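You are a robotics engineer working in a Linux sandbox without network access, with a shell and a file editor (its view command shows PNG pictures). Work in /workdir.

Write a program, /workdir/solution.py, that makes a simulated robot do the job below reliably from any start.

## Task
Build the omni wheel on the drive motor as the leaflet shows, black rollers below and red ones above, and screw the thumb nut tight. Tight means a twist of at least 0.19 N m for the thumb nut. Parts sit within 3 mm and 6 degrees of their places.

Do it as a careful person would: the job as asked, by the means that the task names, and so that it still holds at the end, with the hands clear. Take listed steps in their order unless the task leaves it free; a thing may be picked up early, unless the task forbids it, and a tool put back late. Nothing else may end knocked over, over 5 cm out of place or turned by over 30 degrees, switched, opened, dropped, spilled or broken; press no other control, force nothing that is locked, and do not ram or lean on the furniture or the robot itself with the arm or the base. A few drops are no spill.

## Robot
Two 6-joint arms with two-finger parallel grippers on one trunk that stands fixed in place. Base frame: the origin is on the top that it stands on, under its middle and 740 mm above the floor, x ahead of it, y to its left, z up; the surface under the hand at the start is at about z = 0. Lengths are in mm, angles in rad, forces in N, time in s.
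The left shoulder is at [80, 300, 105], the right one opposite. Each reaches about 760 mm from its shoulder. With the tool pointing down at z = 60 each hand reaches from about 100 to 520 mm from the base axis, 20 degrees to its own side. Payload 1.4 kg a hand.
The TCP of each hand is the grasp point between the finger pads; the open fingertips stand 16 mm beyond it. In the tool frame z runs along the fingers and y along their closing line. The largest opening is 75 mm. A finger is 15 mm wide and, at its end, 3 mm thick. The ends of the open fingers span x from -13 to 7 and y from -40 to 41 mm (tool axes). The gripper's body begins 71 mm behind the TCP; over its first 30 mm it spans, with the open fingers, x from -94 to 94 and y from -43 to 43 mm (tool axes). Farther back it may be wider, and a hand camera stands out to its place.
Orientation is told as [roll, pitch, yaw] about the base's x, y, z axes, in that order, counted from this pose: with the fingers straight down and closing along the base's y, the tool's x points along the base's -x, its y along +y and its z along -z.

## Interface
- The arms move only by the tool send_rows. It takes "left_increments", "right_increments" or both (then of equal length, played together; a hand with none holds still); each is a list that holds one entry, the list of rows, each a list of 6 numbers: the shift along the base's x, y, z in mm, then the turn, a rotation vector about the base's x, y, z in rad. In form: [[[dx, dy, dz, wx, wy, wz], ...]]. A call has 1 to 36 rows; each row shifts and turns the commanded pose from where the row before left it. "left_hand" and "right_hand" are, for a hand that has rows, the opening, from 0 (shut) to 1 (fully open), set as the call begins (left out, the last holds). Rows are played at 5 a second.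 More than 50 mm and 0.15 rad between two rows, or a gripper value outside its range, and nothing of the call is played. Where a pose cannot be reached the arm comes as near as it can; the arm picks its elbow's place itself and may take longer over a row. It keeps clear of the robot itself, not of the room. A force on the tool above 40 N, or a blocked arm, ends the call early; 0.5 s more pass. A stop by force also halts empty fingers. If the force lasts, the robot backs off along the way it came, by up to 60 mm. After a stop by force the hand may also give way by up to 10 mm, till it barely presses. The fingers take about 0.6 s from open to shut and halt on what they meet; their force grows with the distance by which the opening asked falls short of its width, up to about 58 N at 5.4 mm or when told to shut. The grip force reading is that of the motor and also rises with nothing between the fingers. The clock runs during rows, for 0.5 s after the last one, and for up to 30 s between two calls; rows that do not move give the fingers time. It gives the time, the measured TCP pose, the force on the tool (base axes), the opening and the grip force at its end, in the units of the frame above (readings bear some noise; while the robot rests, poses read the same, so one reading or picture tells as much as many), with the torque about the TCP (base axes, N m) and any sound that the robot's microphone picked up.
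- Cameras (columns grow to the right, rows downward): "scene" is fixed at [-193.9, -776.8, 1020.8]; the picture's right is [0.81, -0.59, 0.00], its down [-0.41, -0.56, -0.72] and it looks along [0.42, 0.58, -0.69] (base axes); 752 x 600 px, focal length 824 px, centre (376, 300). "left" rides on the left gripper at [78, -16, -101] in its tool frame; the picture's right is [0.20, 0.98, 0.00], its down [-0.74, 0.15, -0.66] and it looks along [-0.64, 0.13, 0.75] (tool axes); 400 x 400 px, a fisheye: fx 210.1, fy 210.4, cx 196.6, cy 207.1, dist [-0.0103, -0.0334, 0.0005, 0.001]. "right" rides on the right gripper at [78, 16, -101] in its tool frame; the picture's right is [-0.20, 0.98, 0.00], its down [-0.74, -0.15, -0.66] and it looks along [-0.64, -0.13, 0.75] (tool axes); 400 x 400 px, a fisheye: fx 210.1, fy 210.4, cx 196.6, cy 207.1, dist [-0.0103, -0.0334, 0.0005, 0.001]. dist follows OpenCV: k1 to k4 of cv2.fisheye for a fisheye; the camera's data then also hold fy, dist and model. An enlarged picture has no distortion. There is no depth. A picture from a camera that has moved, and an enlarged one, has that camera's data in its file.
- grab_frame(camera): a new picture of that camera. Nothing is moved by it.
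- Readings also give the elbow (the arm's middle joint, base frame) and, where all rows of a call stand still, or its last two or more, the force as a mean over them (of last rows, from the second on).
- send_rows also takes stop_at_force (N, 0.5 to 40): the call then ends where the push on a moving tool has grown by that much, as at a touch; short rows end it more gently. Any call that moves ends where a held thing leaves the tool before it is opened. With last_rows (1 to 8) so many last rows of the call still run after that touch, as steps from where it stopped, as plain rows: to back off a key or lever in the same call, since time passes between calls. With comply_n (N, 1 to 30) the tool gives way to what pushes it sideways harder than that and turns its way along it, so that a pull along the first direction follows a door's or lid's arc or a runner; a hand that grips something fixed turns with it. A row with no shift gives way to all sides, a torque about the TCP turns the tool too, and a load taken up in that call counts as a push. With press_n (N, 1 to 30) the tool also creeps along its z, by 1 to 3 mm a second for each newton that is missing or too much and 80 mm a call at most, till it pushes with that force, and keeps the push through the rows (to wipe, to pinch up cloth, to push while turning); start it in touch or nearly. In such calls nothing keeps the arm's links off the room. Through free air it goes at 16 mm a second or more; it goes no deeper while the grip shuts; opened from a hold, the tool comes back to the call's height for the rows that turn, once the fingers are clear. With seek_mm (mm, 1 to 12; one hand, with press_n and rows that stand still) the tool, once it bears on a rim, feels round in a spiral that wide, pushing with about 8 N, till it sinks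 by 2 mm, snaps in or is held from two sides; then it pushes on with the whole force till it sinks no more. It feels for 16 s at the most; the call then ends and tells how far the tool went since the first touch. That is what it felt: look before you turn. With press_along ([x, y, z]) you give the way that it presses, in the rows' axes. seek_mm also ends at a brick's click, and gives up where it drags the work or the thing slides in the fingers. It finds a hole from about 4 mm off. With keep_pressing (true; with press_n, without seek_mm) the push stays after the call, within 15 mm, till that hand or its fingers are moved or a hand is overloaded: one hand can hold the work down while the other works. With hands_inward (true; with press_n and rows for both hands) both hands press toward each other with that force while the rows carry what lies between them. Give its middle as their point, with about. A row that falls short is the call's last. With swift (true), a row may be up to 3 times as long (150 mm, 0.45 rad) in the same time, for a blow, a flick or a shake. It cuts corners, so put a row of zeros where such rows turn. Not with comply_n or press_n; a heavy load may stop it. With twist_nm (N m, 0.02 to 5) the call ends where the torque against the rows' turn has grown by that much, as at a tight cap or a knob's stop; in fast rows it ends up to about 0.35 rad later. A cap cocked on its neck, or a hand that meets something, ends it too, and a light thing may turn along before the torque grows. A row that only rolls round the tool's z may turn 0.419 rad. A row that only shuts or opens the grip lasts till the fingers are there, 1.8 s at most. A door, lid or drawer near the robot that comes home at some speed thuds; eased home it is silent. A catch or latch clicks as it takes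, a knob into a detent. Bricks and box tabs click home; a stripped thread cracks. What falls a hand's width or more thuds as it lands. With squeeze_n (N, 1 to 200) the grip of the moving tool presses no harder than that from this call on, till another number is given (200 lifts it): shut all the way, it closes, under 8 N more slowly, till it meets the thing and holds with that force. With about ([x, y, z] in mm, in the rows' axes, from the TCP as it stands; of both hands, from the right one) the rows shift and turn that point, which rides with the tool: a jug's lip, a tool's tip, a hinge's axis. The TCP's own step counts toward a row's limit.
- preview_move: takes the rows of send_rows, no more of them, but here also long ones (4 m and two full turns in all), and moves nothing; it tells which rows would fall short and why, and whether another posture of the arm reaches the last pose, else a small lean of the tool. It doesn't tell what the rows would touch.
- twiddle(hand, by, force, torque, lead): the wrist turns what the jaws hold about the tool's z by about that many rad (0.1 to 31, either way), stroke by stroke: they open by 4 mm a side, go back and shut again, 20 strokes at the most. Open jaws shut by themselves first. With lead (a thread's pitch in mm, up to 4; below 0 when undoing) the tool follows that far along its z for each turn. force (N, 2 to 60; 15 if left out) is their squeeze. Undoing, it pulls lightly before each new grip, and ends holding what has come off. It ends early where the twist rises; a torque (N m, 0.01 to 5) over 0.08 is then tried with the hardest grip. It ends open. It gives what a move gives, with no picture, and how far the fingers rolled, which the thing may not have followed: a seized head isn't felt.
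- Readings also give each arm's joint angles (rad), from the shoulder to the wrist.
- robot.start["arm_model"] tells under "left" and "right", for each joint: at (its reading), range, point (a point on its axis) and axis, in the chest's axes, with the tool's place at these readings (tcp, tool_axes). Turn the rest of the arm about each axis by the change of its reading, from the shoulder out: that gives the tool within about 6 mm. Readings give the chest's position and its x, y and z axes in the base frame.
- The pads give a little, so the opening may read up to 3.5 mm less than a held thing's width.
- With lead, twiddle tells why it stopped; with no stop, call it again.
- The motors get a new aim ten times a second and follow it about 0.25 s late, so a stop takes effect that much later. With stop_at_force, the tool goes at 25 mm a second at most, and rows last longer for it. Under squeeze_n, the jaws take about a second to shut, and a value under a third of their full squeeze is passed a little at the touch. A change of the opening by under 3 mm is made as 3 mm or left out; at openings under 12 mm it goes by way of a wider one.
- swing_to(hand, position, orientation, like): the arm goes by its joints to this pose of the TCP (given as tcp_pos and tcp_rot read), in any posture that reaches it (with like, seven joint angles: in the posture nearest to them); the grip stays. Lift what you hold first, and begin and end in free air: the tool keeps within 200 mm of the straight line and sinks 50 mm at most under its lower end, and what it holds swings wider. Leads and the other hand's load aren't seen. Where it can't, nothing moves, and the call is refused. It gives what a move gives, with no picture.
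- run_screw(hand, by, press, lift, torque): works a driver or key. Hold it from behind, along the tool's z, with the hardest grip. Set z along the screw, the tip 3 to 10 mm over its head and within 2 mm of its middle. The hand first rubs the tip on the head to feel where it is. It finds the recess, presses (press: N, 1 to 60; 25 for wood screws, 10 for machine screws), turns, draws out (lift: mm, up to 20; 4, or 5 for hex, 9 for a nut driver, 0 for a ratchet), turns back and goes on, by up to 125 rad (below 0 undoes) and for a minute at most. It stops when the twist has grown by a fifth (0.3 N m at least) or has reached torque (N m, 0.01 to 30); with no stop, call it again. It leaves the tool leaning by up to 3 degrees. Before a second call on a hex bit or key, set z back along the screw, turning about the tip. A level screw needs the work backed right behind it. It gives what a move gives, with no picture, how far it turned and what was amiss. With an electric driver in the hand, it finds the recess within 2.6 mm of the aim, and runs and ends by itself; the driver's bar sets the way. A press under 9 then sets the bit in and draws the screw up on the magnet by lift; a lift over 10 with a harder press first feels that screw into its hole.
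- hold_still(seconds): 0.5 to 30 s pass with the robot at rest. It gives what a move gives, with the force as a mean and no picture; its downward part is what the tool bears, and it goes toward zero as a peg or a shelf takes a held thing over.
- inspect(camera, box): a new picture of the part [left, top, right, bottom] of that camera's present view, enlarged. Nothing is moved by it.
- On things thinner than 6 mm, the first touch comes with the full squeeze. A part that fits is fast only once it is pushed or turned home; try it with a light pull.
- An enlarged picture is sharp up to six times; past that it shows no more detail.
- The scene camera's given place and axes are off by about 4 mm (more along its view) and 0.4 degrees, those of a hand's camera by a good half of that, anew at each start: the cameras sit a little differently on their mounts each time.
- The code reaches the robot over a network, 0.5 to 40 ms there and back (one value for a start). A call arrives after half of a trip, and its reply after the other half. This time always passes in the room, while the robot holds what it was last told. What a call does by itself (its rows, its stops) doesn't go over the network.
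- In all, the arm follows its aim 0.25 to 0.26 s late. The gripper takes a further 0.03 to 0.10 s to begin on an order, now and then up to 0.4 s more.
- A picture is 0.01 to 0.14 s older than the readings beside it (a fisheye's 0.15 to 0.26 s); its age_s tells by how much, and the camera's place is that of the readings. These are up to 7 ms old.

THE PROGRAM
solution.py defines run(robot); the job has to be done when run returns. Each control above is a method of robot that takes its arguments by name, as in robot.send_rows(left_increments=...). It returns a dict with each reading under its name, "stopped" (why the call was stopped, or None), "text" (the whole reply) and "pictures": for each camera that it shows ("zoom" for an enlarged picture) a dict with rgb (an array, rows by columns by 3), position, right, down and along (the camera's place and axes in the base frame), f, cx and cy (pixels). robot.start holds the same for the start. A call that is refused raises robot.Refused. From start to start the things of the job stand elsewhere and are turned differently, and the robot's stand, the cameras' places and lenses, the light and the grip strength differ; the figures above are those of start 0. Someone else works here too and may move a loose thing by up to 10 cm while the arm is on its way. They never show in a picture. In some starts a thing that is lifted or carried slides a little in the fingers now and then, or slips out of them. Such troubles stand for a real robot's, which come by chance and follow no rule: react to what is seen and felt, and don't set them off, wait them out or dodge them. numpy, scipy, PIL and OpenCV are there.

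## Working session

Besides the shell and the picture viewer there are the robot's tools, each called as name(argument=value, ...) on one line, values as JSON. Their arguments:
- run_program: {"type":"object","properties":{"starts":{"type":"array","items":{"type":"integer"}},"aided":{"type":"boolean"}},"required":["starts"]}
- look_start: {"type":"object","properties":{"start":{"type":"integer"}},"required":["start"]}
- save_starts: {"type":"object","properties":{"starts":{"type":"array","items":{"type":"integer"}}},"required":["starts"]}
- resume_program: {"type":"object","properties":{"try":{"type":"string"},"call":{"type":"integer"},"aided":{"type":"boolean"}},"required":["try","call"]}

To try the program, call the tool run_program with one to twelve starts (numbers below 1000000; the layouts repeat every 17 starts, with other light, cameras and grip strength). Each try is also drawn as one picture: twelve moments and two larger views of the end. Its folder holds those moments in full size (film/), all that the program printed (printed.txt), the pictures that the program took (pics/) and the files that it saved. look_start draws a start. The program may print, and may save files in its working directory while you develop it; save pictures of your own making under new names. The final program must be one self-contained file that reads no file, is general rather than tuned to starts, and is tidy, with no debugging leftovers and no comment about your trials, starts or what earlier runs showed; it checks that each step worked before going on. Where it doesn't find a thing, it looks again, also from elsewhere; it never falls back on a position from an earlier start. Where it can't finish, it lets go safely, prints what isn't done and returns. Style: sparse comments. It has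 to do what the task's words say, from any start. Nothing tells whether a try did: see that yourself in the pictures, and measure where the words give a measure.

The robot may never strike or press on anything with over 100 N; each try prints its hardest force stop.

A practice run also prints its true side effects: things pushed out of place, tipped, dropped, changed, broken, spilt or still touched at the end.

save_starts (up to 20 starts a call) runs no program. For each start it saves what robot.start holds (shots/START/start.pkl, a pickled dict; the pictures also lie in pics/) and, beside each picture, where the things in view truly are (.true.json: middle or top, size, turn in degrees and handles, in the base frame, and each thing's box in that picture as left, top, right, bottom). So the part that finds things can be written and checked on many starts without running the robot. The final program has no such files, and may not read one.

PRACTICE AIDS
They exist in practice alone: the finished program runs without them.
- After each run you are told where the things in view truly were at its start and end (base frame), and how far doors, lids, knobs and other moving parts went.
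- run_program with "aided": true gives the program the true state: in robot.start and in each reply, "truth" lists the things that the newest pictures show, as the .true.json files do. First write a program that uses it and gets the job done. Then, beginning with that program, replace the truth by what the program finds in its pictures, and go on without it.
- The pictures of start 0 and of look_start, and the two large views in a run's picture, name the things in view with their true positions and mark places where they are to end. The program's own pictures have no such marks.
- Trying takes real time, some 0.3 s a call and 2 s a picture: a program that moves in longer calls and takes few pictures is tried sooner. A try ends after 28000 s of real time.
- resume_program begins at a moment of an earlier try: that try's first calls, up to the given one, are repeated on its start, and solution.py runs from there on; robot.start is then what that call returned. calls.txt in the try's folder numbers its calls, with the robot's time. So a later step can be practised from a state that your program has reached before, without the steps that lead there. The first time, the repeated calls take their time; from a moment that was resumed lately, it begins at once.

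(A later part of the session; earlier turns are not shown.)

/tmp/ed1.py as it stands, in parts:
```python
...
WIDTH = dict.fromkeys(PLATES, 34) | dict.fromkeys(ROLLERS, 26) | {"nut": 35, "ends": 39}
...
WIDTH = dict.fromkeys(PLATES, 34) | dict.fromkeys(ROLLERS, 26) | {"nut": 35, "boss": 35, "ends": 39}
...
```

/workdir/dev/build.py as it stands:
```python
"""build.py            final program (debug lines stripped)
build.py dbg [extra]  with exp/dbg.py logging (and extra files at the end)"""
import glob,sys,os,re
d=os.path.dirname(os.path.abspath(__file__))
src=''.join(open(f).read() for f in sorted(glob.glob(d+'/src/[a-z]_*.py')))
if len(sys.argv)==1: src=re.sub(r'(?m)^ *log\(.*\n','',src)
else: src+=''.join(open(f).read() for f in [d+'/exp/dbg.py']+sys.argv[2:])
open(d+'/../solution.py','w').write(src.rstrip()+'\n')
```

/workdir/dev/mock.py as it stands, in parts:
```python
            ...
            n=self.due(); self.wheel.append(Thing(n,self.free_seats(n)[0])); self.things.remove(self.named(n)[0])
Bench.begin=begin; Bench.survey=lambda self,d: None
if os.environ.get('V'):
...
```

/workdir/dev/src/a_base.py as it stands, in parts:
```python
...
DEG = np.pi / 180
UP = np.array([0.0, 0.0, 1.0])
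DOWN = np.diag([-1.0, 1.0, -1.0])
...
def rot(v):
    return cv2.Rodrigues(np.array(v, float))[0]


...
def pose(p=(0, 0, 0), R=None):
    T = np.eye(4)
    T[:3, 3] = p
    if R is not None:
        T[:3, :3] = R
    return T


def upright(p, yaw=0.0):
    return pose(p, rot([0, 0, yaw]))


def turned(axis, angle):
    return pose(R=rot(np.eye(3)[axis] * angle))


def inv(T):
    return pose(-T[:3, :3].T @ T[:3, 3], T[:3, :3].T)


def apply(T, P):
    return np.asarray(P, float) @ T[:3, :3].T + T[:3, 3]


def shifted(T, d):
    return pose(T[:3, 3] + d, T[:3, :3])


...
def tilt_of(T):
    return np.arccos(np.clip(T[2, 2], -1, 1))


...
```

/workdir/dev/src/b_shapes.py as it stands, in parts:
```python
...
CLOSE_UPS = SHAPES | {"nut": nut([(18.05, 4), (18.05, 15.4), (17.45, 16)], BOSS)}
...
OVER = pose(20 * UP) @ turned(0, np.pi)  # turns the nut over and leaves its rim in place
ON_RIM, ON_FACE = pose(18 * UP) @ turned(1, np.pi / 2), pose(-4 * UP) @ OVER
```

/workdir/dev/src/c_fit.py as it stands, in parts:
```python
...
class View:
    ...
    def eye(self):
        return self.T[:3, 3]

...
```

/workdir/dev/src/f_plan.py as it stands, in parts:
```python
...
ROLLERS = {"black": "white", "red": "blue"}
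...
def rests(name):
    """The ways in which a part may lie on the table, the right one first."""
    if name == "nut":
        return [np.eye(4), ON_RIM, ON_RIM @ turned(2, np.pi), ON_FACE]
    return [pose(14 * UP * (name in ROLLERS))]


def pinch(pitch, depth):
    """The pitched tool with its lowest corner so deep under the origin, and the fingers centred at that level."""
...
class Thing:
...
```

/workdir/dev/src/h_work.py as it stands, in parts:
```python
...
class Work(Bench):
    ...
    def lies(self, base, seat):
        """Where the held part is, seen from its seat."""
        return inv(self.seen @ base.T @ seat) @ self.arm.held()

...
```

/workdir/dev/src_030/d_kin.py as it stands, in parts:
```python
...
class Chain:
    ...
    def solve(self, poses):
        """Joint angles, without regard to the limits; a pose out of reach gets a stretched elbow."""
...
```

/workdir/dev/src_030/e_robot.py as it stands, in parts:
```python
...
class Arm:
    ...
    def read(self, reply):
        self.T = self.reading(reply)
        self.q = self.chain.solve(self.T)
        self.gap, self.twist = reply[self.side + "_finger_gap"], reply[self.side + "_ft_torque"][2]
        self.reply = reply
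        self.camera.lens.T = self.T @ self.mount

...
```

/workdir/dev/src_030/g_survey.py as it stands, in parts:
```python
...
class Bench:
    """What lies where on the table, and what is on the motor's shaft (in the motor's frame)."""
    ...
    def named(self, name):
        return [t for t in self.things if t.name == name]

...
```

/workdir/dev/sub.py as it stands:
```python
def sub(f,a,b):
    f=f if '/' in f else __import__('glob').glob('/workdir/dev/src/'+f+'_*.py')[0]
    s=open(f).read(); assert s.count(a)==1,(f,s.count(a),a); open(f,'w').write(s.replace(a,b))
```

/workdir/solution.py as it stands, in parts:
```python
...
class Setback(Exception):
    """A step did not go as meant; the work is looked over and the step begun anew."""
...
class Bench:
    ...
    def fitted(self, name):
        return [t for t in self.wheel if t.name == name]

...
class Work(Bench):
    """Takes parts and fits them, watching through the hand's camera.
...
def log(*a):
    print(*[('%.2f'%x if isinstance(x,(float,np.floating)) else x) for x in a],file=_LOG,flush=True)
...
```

```bash
cd /workdir/dev; python3 - <<'E'
s=open('mock.py').read()
s=s.replace("Bench.begin=begin;","""_b=begin
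def begin(self):
    _b(self)
    if os.environ.get('FLIP'):
        t=self.named('nut')[0]; r=np.random.default_rng(s)
        t.T=upright(t.place*[1,1,0],r.uniform(0,6.3))@(ON_FACE if os.environ['FLIP']=='1' else ON_RIM)
Bench.begin=begin;""")
open('mock.py','w').write(s)
E
for s in $(seq 0 16); do echo $s; done | xargs -P2 -I{} sh -c 'FLIP=1 V=1 timeout 250 python3 mock.py {} nut 2>&1 | grep -E "PLAN|SET DOWN|Setback|built|Not done|Error" | cut -c1-110 > /tmp/f{}.txt'; for s in $(seq 0 16); do echo "== $s"; cat /tmp/f$s.txt | grep -v "another hold" | awk '{printf "%s | ", substr($0,1,62)} END {print ""}'; done
```

```text
== 0
PLAN boss 15.0 left pitch 130.0 [-6.55 -0.   -2.61] False | SET DOWN nut [180   0   0] -120.00000000000001 90.0 [0.74 0.15 | PLAN nut 7.976080098262443 left pitch 54.99999999999999 [-5.56 | The wheel is built and the nut is tight. | 
== 1
PLAN boss 15.0 left pitch 130.0 [-6.55 -0.   -2.61] False | SET DOWN nut [180   0   0] 45.0 90.0 [ 1.52  0.79  1.44  1.43  | PLAN boss 19.422255123033864 left pitch 130.0 [-6.55 -0.   -2. | SET DOWN nut [210  60   0] 45.0 90.0 [ 1.43  0.58  1.8   1.23  | PLAN boss 18.12650040785689 left pitch 130.0 [-6.55 -0.   -2.6 | SET DOWN nut [180   0   0] 45.0 90.0 [ 1.52  0.79  1.44  1.43  | PLAN boss 21.125798402358225 left pitch 130.0 [-6.55 -0.   -2. | SET DOWN nut [180   0   0] 45.0 90.0 [ 1.52  0.79  1.44  1.43  | PLAN boss 22.28706862023657 left pitch 130.0 [-6.55 -0.   -2.6 | SET DOWN nut [210 -60   0] 14.999999999999998 90.0 [ 1.54  0.6 | PLAN boss 18.205665703588785 left pitch 130.0 [-6.55 -0.   -2. | SET DOWN nut [210  60   0] 45.0 90.0 [ 1.43  0.58  1.8   1.23  | PLAN boss 23.519961005703365 left pitch 130.0 [-6.55 -0.   -2. | SET DOWN nut [180 -30   0] 29.999999999999996 90.0 [ 1.58  0.7 | PLAN boss 20.90422757175366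 left pitch 130.0 [-6.55 -0.   -2.6 | SET DOWN nut [180   0   0] 45.0 90.0 [ 1.52  0.79  1.44  1.43  | PLAN boss 29.416811158867162 left pitch 130.0 [-6.55 -0.   -2. | SET DOWN nut [180  30   0] 45.0 90.0 [ 1.52  0.68  1.63  1.34  | PLAN boss 31.73152794673264 left pitch 130.0 [-6.55 -0.   -2.6 | SET DOWN nut [180 -30   0] 29.999999999999996 90.0 [ 1.58  0.7 | Not done: the nut is not tight; parts not fitted: 1 nut | 
== 2
PLAN boss 17.232887471348825 left pitch 140.0 [-5.54 -0.   -4. | SET DOWN nut [240 -30   0] 180.0 180.0 [ 1.44  0.41  2.06  0.5 | PLAN boss 35.77499468877433 right pitch 145.0 [-6.1  -0.   -4. | SET DOWN nut [240 -30   0] 90.0 180.0 [ 0.85 -0.01  2.33  0.34 | PLAN boss 35.61608291053584 right pitch 145.0 [-6.1  -0.   -4. | SET DOWN nut [270 -30   0] 105.0 180.0 [ 0.74  0.15  2.13  0.5 | PLAN boss 24.81471860185866 right pitch 130.0 [-6.55 -0.   -2. | SET DOWN nut [240 -30   0] 0.0 90.0 [ 1.44  0.21  2.32  0.5    | PLAN boss 24.126764308243324 right pitch 130.0 [-6.55 -0.   -2 | SET DOWN nut [240 -30   0] 0.0 90.0 [ 1.44  0.21  2.32  0.5    | PLAN boss 26.52723461560101 left pitch 130.0 [-6.55 -0.   -2.6 | SET DOWN nut [240 -30   0] 0.0 90.0 [ 1.46  0.4   2.05  0.6    | PLAN boss 25.19197339803316 right pitch 130.0 [-6.55 -0.   -2. | SET DOWN nut [240 -30   0] 0.0 90.0 [ 1.44  0.21  2.32  0.5    | PLAN boss 23.19356105363079 right pitch 130.0 [-6.55 -0.   -2. | SET DOWN nut [210 -30   0] 14.999999999999998 90.0 [ 1.52  0.0 | PLAN nut 18.014348146849734 right pitch 54.99999999999999 [-5. | The wheel is built and the nut is tight. | 
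== 3
PLAN boss 16.0 right pitch 130.0 [-6.55 -0.   -2.61] False | SET DOWN nut [240   0   0] -30.00000000000003 90.0 [ 1.42  0.6 | PLAN boss 16.26991557937864 right pitch 130.0 [-6.55 -0.   -2. | SET DOWN nut [240   0   0] -30.00000000000003 90.0 [ 1.42  0.6 | PLAN boss 17.54801860523723 right pitch 130.0 [-6.55 -0.   -2. | SET DOWN nut [240   0   0] -30.00000000000003 90.0 [ 1.42  0.6 | PLAN boss 16.90110470407745 right pitch 130.0 [-6.55 -0.   -2. | SET DOWN nut [240   0   0] -30.00000000000003 90.0 [ 1.42  0.6 | PLAN boss 16.742960950651494 right pitch 130.0 [-6.55 -0.   -2 | SET DOWN nut [270   0   0] -30.00000000000003 90.0 [ 1.34  0.6 | PLAN boss 20.688609625495975 right pitch 130.0 [-6.55 -0.   -2 | SET DOWN nut [240   0   0] -30.00000000000003 90.0 [ 1.42  0.6 | PLAN boss 16.808170040461075 right pitch 130.0 [-6.55 -0.   -2 | SET DOWN nut [240   0   0] -30.00000000000003 90.0 [ 1.42  0.6 | PLAN boss 15.809757696160267 right pitch 130.0 [-6.55 -0.   -2 | SET DOWN nut [270   0   0] -30.00000000000003 90.0 [ 1.34  0.6 | PLAN boss 20.45029612173387 right pitch 130.0 [-6.55 -0.   -2. | SET DOWN nut [270   0   0] -30.00000000000003 90.0 [ 1.34  0.6 | PLAN boss 21.442013342664993 right pitch 130.0 [-6.55 -0.   -2 | SET DOWN nut [270   0   0] -30.00000000000003 90.0 [ 1.34  0.6 | Not done: the nut is not tight; parts not fitted: 1 nut | 
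== 4
PLAN boss 17.816130496353992 left pitch 130.0 [-6.55 -0.   -2. | SET DOWN nut [240  90   0] 0.0 90.0 [ 1.4  -0.01  2.57  0.44   | PLAN boss 16.297803920962906 left pitch 130.0 [-6.55 -0.   -2. | SET DOWN nut [240  90   0] 0.0 90.0 [ 1.4  -0.01  2.57  0.44   | PLAN boss 16.744845582664325 left pitch 130.0 [-6.55 -0.   -2. | SET DOWN nut [150  60   0] -135.0 90.0 [0.63 0.15 2.4  0.73 0. | PLAN boss 17.82786863558991 left pitch 130.0 [-6.55 -0.   -2.6 | SET DOWN nut [240  90   0] 0.0 90.0 [ 1.4  -0.01  2.57  0.43   | PLAN boss 17.916439515349214 right pitch 130.0 [-6.55 -0.   -2 | SET DOWN nut [180  60   0] -30.00000000000003 90.0 [ 1.58  0.8 | PLAN boss 22.370639785169637 right pitch 130.0 [-6.55 -0.   -2 | SET DOWN nut [240  90   0] -14.999999999999995 90.0 [ 1.47  0. | PLAN boss 16.808170040461075 right pitch 130.0 [-6.55 -0.   -2 | SET DOWN nut [240  90   0] -14.999999999999995 90.0 [ 1.47  0. | PLAN boss 15.809757696160267 right pitch 130.0 [-6.55 -0.   -2 | SET DOWN nut [180  60   0] -30.00000000000003 90.0 [ 1.58  0.8 | PLAN boss 22.1323262835213 right pitch 130.0 [-6.55 -0.   -2.6 | SET DOWN nut [180  60   0] -30.00000000000003 90.0 [ 1.58  0.8 | PLAN boss 23.124043515070397 right pitch 130.0 [-6.55 -0.   -2 | SET DOWN nut [240  90   0] -14.999999999999995 90.0 [ 1.47  0. | Not done: the nut is not tight; parts not fitted: 1 nut | 
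== 5
PLAN boss 15.0 left pitch 130.0 [-6.55 -0.   -2.61] False | SET DOWN nut [240   0   0] 29.999999999999996 90.0 [ 1.42  0.6 | PLAN nut 5.098755029987128 left pitch 50.0 [-5.93  0.   21.11] | The wheel is built and the nut is tight. | 
== 6
PLAN boss 15.0 left pitch 130.0 [-6.55 -0.   -2.61] False | SET DOWN nut [210  30   0] 45.0 90.0 [ 1.44  0.68  1.63  1.31  | PLAN boss 16.360357797595178 left pitch 130.0 [-6.55 -0.   -2. | SET DOWN nut [210   0   0] 29.999999999999996 90.0 [ 1.5   0.6 | PLAN boss 17.655790291306054 left pitch 130.0 [-6.55 -0.   -2. | SET DOWN nut [180   0   0] 45.0 90.0 [ 1.52  0.79  1.44  1.43  | PLAN boss 21.13888304953959 left pitch 130.0 [-6.55 -0.   -2.6 | SET DOWN nut [210  30   0] 45.0 90.0 [ 1.44  0.68  1.63  1.31  | PLAN boss 19.22517129480335 left pitch 130.0 [-6.55 -0.   -2.6 | SET DOWN nut [210   0   0] 29.999999999999996 90.0 [ 1.5   0.6 | PLAN boss 19.22785453133773 left pitch 130.0 [-6.55 -0.   -2.6 | SET DOWN nut [210  30   0] 45.0 90.0 [ 1.44  0.68  1.63  1.31  | PLAN boss 22.20086005686311 left pitch 130.0 [-6.55 -0.   -2.6 | SET DOWN nut [210  30   0] 45.0 90.0 [ 1.44  0.68  1.63  1.31  | PLAN boss 18.390802377239044 left pitch 130.0 [-6.55 -0.   -2. | SET DOWN nut [210  30   0] 45.0 90.0 [ 1.44  0.68  1.63  1.31  | PLAN boss 26.354913840540547 left pitch 130.0 [-6.55 -0.   -2. | SET DOWN nut [210  30   0] 45.0 90.0 [ 1.44  0.68  1.63  1.31  | PLAN boss 25.403815202042473 left pitch 130.0 [-6.55 -0.   -2. | SET DOWN nut [210  30   0] 45.0 90.0 [ 1.44  0.68  1.63  1.31  | Not done: the nut is not tight; parts not fitted: 1 nut | 
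== 7
PLAN boss 15.0 left pitch 130.0 [-6.55 -0.   -2.61] False | SET DOWN nut [210 -30   0] 29.999999999999996 90.0 [ 1.51  0.7 | PLAN boss 16.124325356264524 left pitch 130.0 [-6.55 -0.   -2. | SET DOWN nut [180   0   0] 45.0 90.0 [ 1.52  0.79  1.44  1.43  | PLAN boss 19.871312881215747 left pitch 130.0 [-6.55 -0.   -2. | SET DOWN nut [180   0   0] 45.0 90.0 [ 1.52  0.79  1.44  1.43  | PLAN boss 21.127814498837388 left pitch 130.0 [-6.55 -0.   -2. | SET DOWN nut [210 -30   0] 29.999999999999996 90.0 [ 1.51  0.7 | PLAN boss 18.9891388534736 left pitch 130.0 [-6.55 -0.   -2.61 | SET DOWN nut [240 -60   0] 14.999999999999998 90.0 [ 1.47  0.6 | PLAN nut 11.18310128872231 left pitch 54.99999999999999 [-5.56 | The wheel is built and the nut is tight. | 
== 8
PLAN boss 15.0 left pitch 130.0 [-6.55 -0.   -2.61] False | SET DOWN nut [240 -30   0] 29.999999999999996 90.0 [ 1.43  0.7 | PLAN nut 7.568836884297985 left pitch 54.99999999999999 [-5.56 | The wheel is built and the nut is tight. | 
== 9
PLAN boss 16.511469943518243 left pitch 140.0 [-5.54 -0.   -4. | SET DOWN nut [240   0   0] -149.99999999999997 180.0 [ 1.4   0 | PLAN boss 16.42298792021003 left pitch 130.0 [-6.55 -0.   -2.6 | SET DOWN nut [240   0   0] 29.999999999999996 90.0 [ 1.42  0.6 | PLAN boss 16.57136701796596 left pitch 130.0 [-6.55 -0.   -2.6 | SET DOWN nut [240   0   0] 29.999999999999996 90.0 [ 1.42  0.6 | PLAN boss 17.82786863558991 left pitch 130.0 [-6.55 -0.   -2.6 | SET DOWN nut [240   0   0] 29.999999999999996 90.0 [ 1.42  0.6 | PLAN boss 18.9891388534736 left pitch 130.0 [-6.55 -0.   -2.61 | SET DOWN nut [240   0   0] 29.999999999999996 90.0 [ 1.42  0.6 | PLAN boss 18.143431258012004 left pitch 130.0 [-6.55 -0.   -2. | SET DOWN nut [240   0   0] 29.999999999999996 90.0 [ 1.42  0.6 | PLAN boss 21.964827615565362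 left pitch 130.0 [-6.55 -0.   -2. | SET DOWN nut [240   0   0] 29.999999999999996 90.0 [ 1.42  0.6 | PLAN boss 18.154769936105854 left pitch 130.0 [-6.55 -0.   -2. | SET DOWN nut [210  30   0] 45.0 90.0 [ 1.44  0.68  1.63  1.31  | PLAN nut 14.91162874978587 left pitch 54.99999999999999 [-5.56 | The wheel is built and the nut is tight. | 
== 10
PLAN boss 16.0 right pitch 130.0 [-6.55 -0.   -2.61] False | SET DOWN nut [210  30   0] -30.00000000000003 90.0 [ 1.51  0.7 | PLAN boss 16.38707433578124 right pitch 130.0 [-6.55 -0.   -2. | SET DOWN nut [300  30   0] -30.00000000000003 90.0 [ 1.29  0.7 | PLAN boss 18.312946075828815 right pitch 130.0 [-6.55 -0.   -2 | SET DOWN nut [270  60   0] -14.999999999999995 90.0 [ 1.39  0. | PLAN boss 16.90110470407745 right pitch 130.0 [-6.55 -0.   -2. | SET DOWN nut [210  30   0] -30.00000000000003 90.0 [ 1.51  0.7 | PLAN boss 16.860119707053844 right pitch 130.0 [-6.55 -0.   -2 | SET DOWN nut [270  60   0] -14.999999999999995 90.0 [ 1.39  0. | PLAN boss 20.67660772601424 right pitch 130.0 [-6.55 -0.   -2. | SET DOWN nut [210  30   0] -30.00000000000003 90.0 [ 1.51  0.7 | PLAN boss 16.925328796854654 right pitch 130.0 [-6.55 -0.   -2 | SET DOWN nut [210  30   0] -30.00000000000003 90.0 [ 1.51  0.7 | PLAN boss 15.926916452508724 right pitch 130.0 [-6.55 -0.   -2 | SET DOWN nut [210  30   0] -30.00000000000003 90.0 [ 1.51  0.7 | PLAN boss 20.55545297812911 right pitch 130.0 [-6.55 -0.   -2. | SET DOWN nut [210  30   0] -30.00000000000003 90.0 [ 1.51  0.7 | PLAN boss 21.547170196427434 right pitch 130.0 [-6.55 -0.   -2 | SET DOWN nut [210  30   0] -30.00000000000003 90.0 [ 1.51  0.7 | Not done: the nut is not tight; parts not fitted: 1 nut | 
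== 11
PLAN boss 15.0 left pitch 130.0 [-6.55 -0.   -2.61] False | SET DOWN nut [210  30   0] 45.0 90.0 [ 1.44  0.68  1.63  1.31  | PLAN nut 10.844540299269624 left pitch 54.99999999999999 [-5.5 | The wheel is built and the nut is tight. | 
== 12
PLAN boss 15.0 left pitch 130.0 [-6.55 -0.   -2.61] False | SET DOWN nut [210  30   0] 45.0 90.0 [ 1.44  0.68  1.63  1.31  | PLAN nut 11.367868331228113 left pitch 54.99999999999999 [-5.5 | The wheel is built and the nut is tight. | 
== 13
PLAN boss 15.0 left pitch 130.0 [-6.55 -0.   -2.61] False | SET DOWN nut [210  60   0] -135.0 90.0 [0.5  0.34 2.15 0.88 0. | PLAN nut 10.254490125639366 left pitch 54.99999999999999 [-5.5 | The wheel is built and the nut is tight. | 
== 14
PLAN boss 15.0 left pitch 130.0 [-6.55 -0.   -2.61] False | SET DOWN nut [240   0   0] -120.00000000000001 90.0 [0.61 0.33 | PLAN boss 16.812603959190298 left pitch 130.0 [-6.55 -0.   -2. | SET DOWN nut [240   0   0] -120.00000000000001 90.0 [0.61 0.33 | PLAN boss 17.259645620891778 left pitch 130.0 [-6.55 -0.   -2. | SET DOWN nut [240   0   0] -120.00000000000001 90.0 [0.61 0.33 | PLAN boss 18.516147238516055 left pitch 130.0 [-6.55 -0.   -2. | SET DOWN nut [240   0   0] -120.00000000000001 90.0 [0.61 0.33 | PLAN boss 19.677417456401677 left pitch 130.0 [-6.55 -0.   -2. | SET DOWN nut [240   0   0] -120.00000000000001 90.0 [0.61 0.33 | PLAN boss 18.831709860951673 left pitch 130.0 [-6.55 -0.   -2. | SET DOWN nut [240   0   0] -120.00000000000001 90.0 [0.61 0.33 | PLAN boss 22.653106218574607 left pitch 130.0 [-6.55 -0.   -2. | SET DOWN nut [240   0   0] -120.00000000000001 90.0 [0.61 0.33 | PLAN boss 18.84304853953249 left pitch 130.0 [-6.55 -0.   -2.6 | SET DOWN nut [240   0   0] -120.00000000000001 90.0 [0.61 0.33 | PLAN boss 26.807160006325752 left pitch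 130.0 [-6.55 -0.   -2. | SET DOWN nut [240   0   0] -120.00000000000001 90.0 [0.61 0.33 | PLAN boss 25.856061388778155 left pitch 130.0 [-6.55 -0.   -2. | SET DOWN nut [240   0   0] -120.00000000000001 90.0 [0.61 0.33 | Not done: the nut is not tight; parts not fitted: 1 nut | 
== 15
PLAN boss 15.0 left pitch 130.0 [-6.55 -0.   -2.61] False | SET DOWN nut [240   0   0] 29.999999999999996 90.0 [ 1.42  0.6 | PLAN nut 7.031008416631377 left pitch 54.99999999999999 [-5.56 | The wheel is built and the nut is tight. | 
== 16
PLAN boss 16.0 right pitch 130.0 [-6.55 -0.   -2.61] False | SET DOWN nut [270 -30   0] -14.999999999999995 90.0 [ 1.34  0. | PLAN boss 16.41359830744396 right pitch 130.0 [-6.55 -0.   -2. | SET DOWN nut [240 -30   0] -30.00000000000003 90.0 [ 1.41  0.5 | PLAN boss 17.54801860523723 right pitch 130.0 [-6.55 -0.   -2. | SET DOWN nut [270 -30   0] -14.999999999999995 90.0 [ 1.34  0. | PLAN boss 17.044787432142787 right pitch 130.0 [-6.55 -0.   -2 | SET DOWN nut [270 -30   0] -14.999999999999995 90.0 [ 1.34  0. | PLAN boss 16.886643678716922 right pitch 130.0 [-6.55 -0.   -2 | SET DOWN nut [210   0   0] -30.00000000000003 90.0 [ 1.5   0.6 | PLAN nut 14.782546786469311 right pitch 54.99999999999999 [-5. | The wheel is built and the nut is tight. | 
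```

```bash
cd /workdir/dev; cat > /tmp/ed2.py <<'E'
from sub import sub
sub('b','''ON_RIM, ON_FACE = pose(18 * UP) @ turned(1, np.pi / 2), pose(-4 * UP) @ OVER
''','''

def resting(name, lean):
    """A part that touches the table and leans by so many degrees."""
    T = turned(1, lean * DEG)
    return shifted(T, -apply(T, CLOSE_UPS[name].points)[:, 2].min() * UP)


def settled(T):
    """How the nut comes to rest from this pose: the right way up, on its rim, or upside down."""
    lean = 90 * np.digitize(tilt_of(T) / DEG, (65, 115))
    return upright(T[:3, 3] * [1, 1, 0], np.arctan2(T[1, 2], T[0, 2])) @ resting("nut", lean)
''')
sub('f','''def rests(name):
    """The ways in which a part may lie on the table, the right one first."""
    if name == "nut":
        return [np.eye(4), ON_RIM, ON_RIM @ turned(2, np.pi), ON_FACE]
    return [pose(14 * UP * (name in ROLLERS))]


''','')
sub('f','''    "boss" stands for a nut that lies upside down: a steep hold lets it be stood on its rim and taken from the other side.
''','''    "edge" stands for a nut that lies the wrong way up, taken so that it can be tipped toward the right one.
''')
sub('f','''    if name in ("nut", "boss"):''','''    if name in ("nut", "edge"):''')
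sub('f','''        if name == "boss":
            ways = [(cost, OVER @ pose(16 * UP) @ pinch(a * DEG, 7.5))
                    for cost, a in ((15, 50), (16, -40), (18, 45), (30, 35), (30, 15))]
''','''        if name == "edge":
            ways = [(0.0, pose(10 * UP, rot([0, a * DEG, 0]) @ DOWN) @ pose([2, 0, -10])) for a in (-90, -75, 75, 90)]
            ways += [(c, OVER @ pose(16 * UP) @ pinch(a * DEG, 7.5)) for c, a in ((10, 50), (13, 45), (30, 35), (30, 15))]
''')
sub('c','''T @ turned(2, a * DEG) @ ON_RIM @ pose(-10 * UP)''','''T @ turned(2, a * DEG) @ resting(name, 90) @ pose(-10 * UP)''')
sub('h','''"boss": (54, 47)''','''"edge": (54, 47)''')
sub('h','''"boss": 35''','''"edge": 35''')
sub('h','''["boss"] * (name''','''["edge"] * (name''')
sub('h','''            if name == "nut":
                rest = (np.eye(4), ON_RIM, ON_FACE)[round(tilt_of(lies) / (np.pi / 2))]
                thing.T = upright(thing.place * [1, 1, 0], np.arctan2(lies[1, 2], lies[0, 2])) @ rest
''','''            thing.T = settled(thing.T) if name == "nut" else thing.T
''')
sub('h','''        for rest, spot in itertools.product(rests(name), spots[np.argsort(costs)]):
            tool = rest @ inv(arm.load.T)
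''','''        leans = (0, 50, -50, 90, -90, 180) if name == "nut" else (0,)
        for lean, spot in itertools.product(leans, spots[np.argsort(costs)]):
            tool = resting(name, lean) @ inv(arm.load.T)
''')
sub('h','''tilt_of(rest) / DEG, arm.chain.solve(T))''','''lean, arm.chain.solve(T))''')
sub('h','''        self.things.append(Thing(name, T @ arm.load.T))
''','''        self.things.append(Thing(name, settled(T @ arm.load.T) if lean else T @ arm.load.T))
''')
sub('h','''        """Lays the held part on a bare spot of the table, as near to its middle as may be."""''','''        """Lays the held part on a bare spot near the table's middle, as nearly the right way up as its hold allows."""''')
sub('h','''        held_by_ends = arm.gap > WIDTH[name] + 7
        for seat in [] if held_by_ends else places:''','''        held_amiss = arm.gap > WIDTH[name] + 7 or arm.load.T[2, 2] > -0.4
        for seat in [] if held_amiss else places:''')
E
PYTHONPATH=. python3 /tmp/ed2.py; sed -i "s/@(ON_FACE if os.environ\['FLIP'\]=='1' else ON_RIM)/@resting('nut',180 if os.environ['FLIP']=='1' else 90)/" mock.py
cat > fl.sh <<'E'
for s in $(seq 0 16); do echo $s; done | xargs -P2 -I{} sh -c "FLIP=$1 V=1 timeout 250 python3 mock.py {} nut > /tmp/f{}.txt 2>&1"
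for s in $(seq 0 16); do awk -v s=$s 'BEGIN{printf "%s: ",s} /^PLAN/{printf "%s%s%.0f/%.0f ",$2,toupper(substr($4,1,1)),$6,$3} /^SET DOWN/{n=split($0,a,"]"); split(a[2],b," "); printf ">%s ",b[2]} /built/{printf "OK"} /Not done|Error/{printf "%s",$0} END{print ""}' /tmp/f$s.txt | cut -c1-200; done
E
sh fl.sh 1; sh fl.sh 2
```

```text
0: edgeL130/10 >90 nutL55/15 OK
1: edgeL130/10 >90 edgeL90/4 >50 nutL15/3 OK
2: edgeL130/16 >90 edgeL90/5 >-50 nutR35/7 OK
3: edgeR130/11 >90 edgeR130/11 >90 edgeR90/6 >-50 nutR10/6 OK
4: edgeL130/13 >90 edgeL90/1 >50 nutL50/5 OK
5: edgeL130/10 >90 edgeL130/11 >90 nutL55/8 OK
6: edgeL130/10 >90 edgeL75/1 >-50 nutL15/2 OK
7: edgeL130/10 >90 edgeL90/3 >-50 nutL15/1 OK
8: edgeL130/10 >90 nutL55/8 OK
9: edgeL130/14 >90 edgeL130/11 >90 edgeL130/11 >90 edgeL130/14 >90 edgeL130/12 >90 edgeL130/11 >90 edgeL75/5 >-50 nutL40/3 OK
10: edgeR130/11 >90 nutR55/8 OK
11: edgeL130/10 >90 edgeL130/12 >90 edgeL90/6 >-50 nutL20/3 OK
12: edgeL130/10 >90 edgeL90/8 >-50 nutR20/3 OK
13: edgeL130/10 >90 nutL55/10 OK
14: edgeL130/10 >90 edgeL90/4 >50 nutL50/5 OK
15: edgeL130/10 >90 edgeL90/5 >-50 nutR35/5 OK
16: edgeR130/11 >90 edgeR90/3 >-50 nutR45/4 OK
0: edgeL90/6 >50 nutL20/2 OK
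1: Not done: the nut is not tight; parts not fitted: 1 nut
2: nutL55/8 OK
3: edgeR90/5 >50 nutR15/1 OK
4: edgeR90/5 >50 nutR20/3 OK
5: Not done: the nut is not tight; parts not fitted: 1 nut
6: edgeR75/2 >-50 nutL20/2 OK
7: nutL50/4 OK
8: edgeL75/1 >-50 nutL40/3 OK
9: Not done: the nut is not tight; parts not fitted: 1 nut
10: edgeR90/5 >50 nutL35/4 OK
11: edgeL90/0 >50 nutR40/4 OK
12: nutL50/4 OK
13: nutR55/8 OK
14: edgeR90/5 >50 nutR15/4 OK
15: nutL55/6 OK
16: edgeR75/2 >-50 nutR40/4 OK
```

```bash
cd /workdir/dev; cat > /tmp/ed3.py <<'E'
from sub import sub
sub('f','''@ pose([2, 0, -10])) for a in (-90, -75, 75, 90)]''','''@ pose([1, 0, -11]))
                    for a in (-90, -80, -70, 70, 80, 90, 100)]''')
sub('f','''((10, 50), (13, 45), (30, 35), (30, 15))''','''((20, 50), (23, 45), (40, 35), (40, 15))''')
sub('h','''"edge": (54, 47)''','''"edge": (50, 47)''')
E
PYTHONPATH=. python3 /tmp/ed3.py; sh fl.sh 1; sh fl.sh 2 | grep -v OK
```

```text
0: edgeL130/20 >90 edgeL130/21 >90 nutL55/9 OK
1: edgeL130/20 >90 edgeL100/8 >-90 edgeL80/1 >-50 nutL30/4 OK
2: edgeL130/26 >90 edgeL100/2 >-90 nutL55/15 OK
3: edgeR130/21 >90 edgeR100/6 >-90 nutL55/9 OK
4: edgeL130/23 >90 edgeL90/4 >50 nutL35/4 OK
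5: edgeL130/20 >90 nutL50/5 OK
6: edgeL130/20 >90 edgeL100/4 >-90 nutR55/9 OK
7: edgeL130/20 >90 edgeL100/1 >-90 nutL50/5 OK
8: edgeL130/20 >90 nutL55/8 OK
9: edgeL130/23 >90 edgeL100/4 >-90 edgeL80/1 >-50 nutR35/4 OK
10: edgeR130/21 >90 edgeR90/1 >50 nutL35/4 OK
11: edgeL130/20 >90 edgeL100/1 >-90 edgeL80/1 >-50 nutL50/7 OK
12: edgeL130/20 >90 edgeL90/1 >-50 nutL20/2 OK
13: edgeL130/20 >90 nutL55/7 OK
14: edgeL130/20 >90 edgeR90/2 >-50 nutL50/6 OK
15: edgeL130/20 >90 nutL55/7 OK
16: edgeR130/21 >90 edgeR90/0 >50 nutR40/4 OK
9: Not done: the nut is not tight; parts not fitted: 1 nut
```

```bash
cd /workdir/dev; cat > /tmp/ed4.py <<'E'
from sub import sub
sub('f','''            ways = [(0.0, pose(10 * UP, rot([0, a * DEG, 0]) @ DOWN) @ pose([1, 0, -11]))''','''            ways = [(8.0 * (a > 90), pose(10 * UP, rot([0, a * DEG, 0]) @ DOWN) @ pose([1, 0, -11]))''')
E
PYTHONPATH=. python3 /tmp/ed4.py; sh fl.sh 1; cat > exp/f2.py <<'E'


# experiment: turn the nut the wrong way up (by lying about its side), then let the program right it and fit it
_S={'phase':1,'stood':0}
Bench.due=lambda self: None if self.fitted('nut') else 'nut'
Work.tighten=lambda self: None
def _truth(self):
    r=self.scene.robot.grab_frame(camera='scene')
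    log('TRUTH',*[(t['centre'],t['yaw'],t['tilt']) for t in r['truth'] if t['name'].startswith('thumb')])
_wu0=Work.way_up
Work.way_up=lambda self,X: _wu0(self,X)@OVER if _S['phase']==1 else _wu0(self,X)
_hs0=Work.hold_at_seat
Work.hold_at_seat=lambda self,*a: (np.inf,None) if _S['phase']==1 else _hs0(self,*a)
_sd0=Work.set_down
def _sd(self):
    _sd0(self); _truth(self); lean=tilt_of(self.named('nut')[-1].T)/DEG
    if _S['phase']==1 and lean<30:
        _S['phase']=2; self.failures=0; log('PHASE 2'); raise Setback('phase 2')
    if _S['phase']==2 and 60<lean<120 and not _S['stood'] and int(self.scene.lens.rgb.sum())%2:
        _S['stood']=1; raise Setback('injected while standing')
Work.set_down=_sd
E
python3 build.py dbg exp/f2.py; python3 -c "import ast;ast.parse(open('../solution.py').read())"
```

```text
0: edgeL130/20 >90 edgeL130/21 >90 nutL55/9 OK
1: edgeL130/20 >90 edgeL100/16 >-90 edgeL80/1 >-50 nutL30/4 OK
2: edgeL130/26 >90 edgeR90/2 >50 nutR30/7 OK
3: edgeR130/21 >90 edgeR100/14 >-90 nutL55/9 OK
4: edgeL130/23 >90 edgeL90/4 >50 nutL35/4 OK
5: edgeL130/20 >90 nutL50/5 OK
6: edgeL130/20 >90 edgeL100/12 >-90 nutR55/9 OK
7: edgeL130/20 >90 edgeR90/1 >50 nutL20/2 OK
8: edgeL130/20 >90 nutL55/8 OK
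9: edgeL130/23 >90 edgeL100/12 >-90 edgeL80/1 >-50 nutR35/4 OK
10: edgeR130/21 >90 edgeR90/1 >50 nutL35/4 OK
11: edgeL130/20 >90 edgeL90/3 >-50 nutL20/5 OK
12: edgeL130/20 >90 edgeL90/1 >-50 nutL20/2 OK
13: edgeL130/20 >90 nutL55/7 OK
14: edgeL130/20 >90 edgeR90/2 >-50 nutL50/6 OK
15: edgeL130/20 >90 nutL55/7 OK
16: edgeR130/21 >90 edgeR90/0 >50 nutR40/4 OK
```

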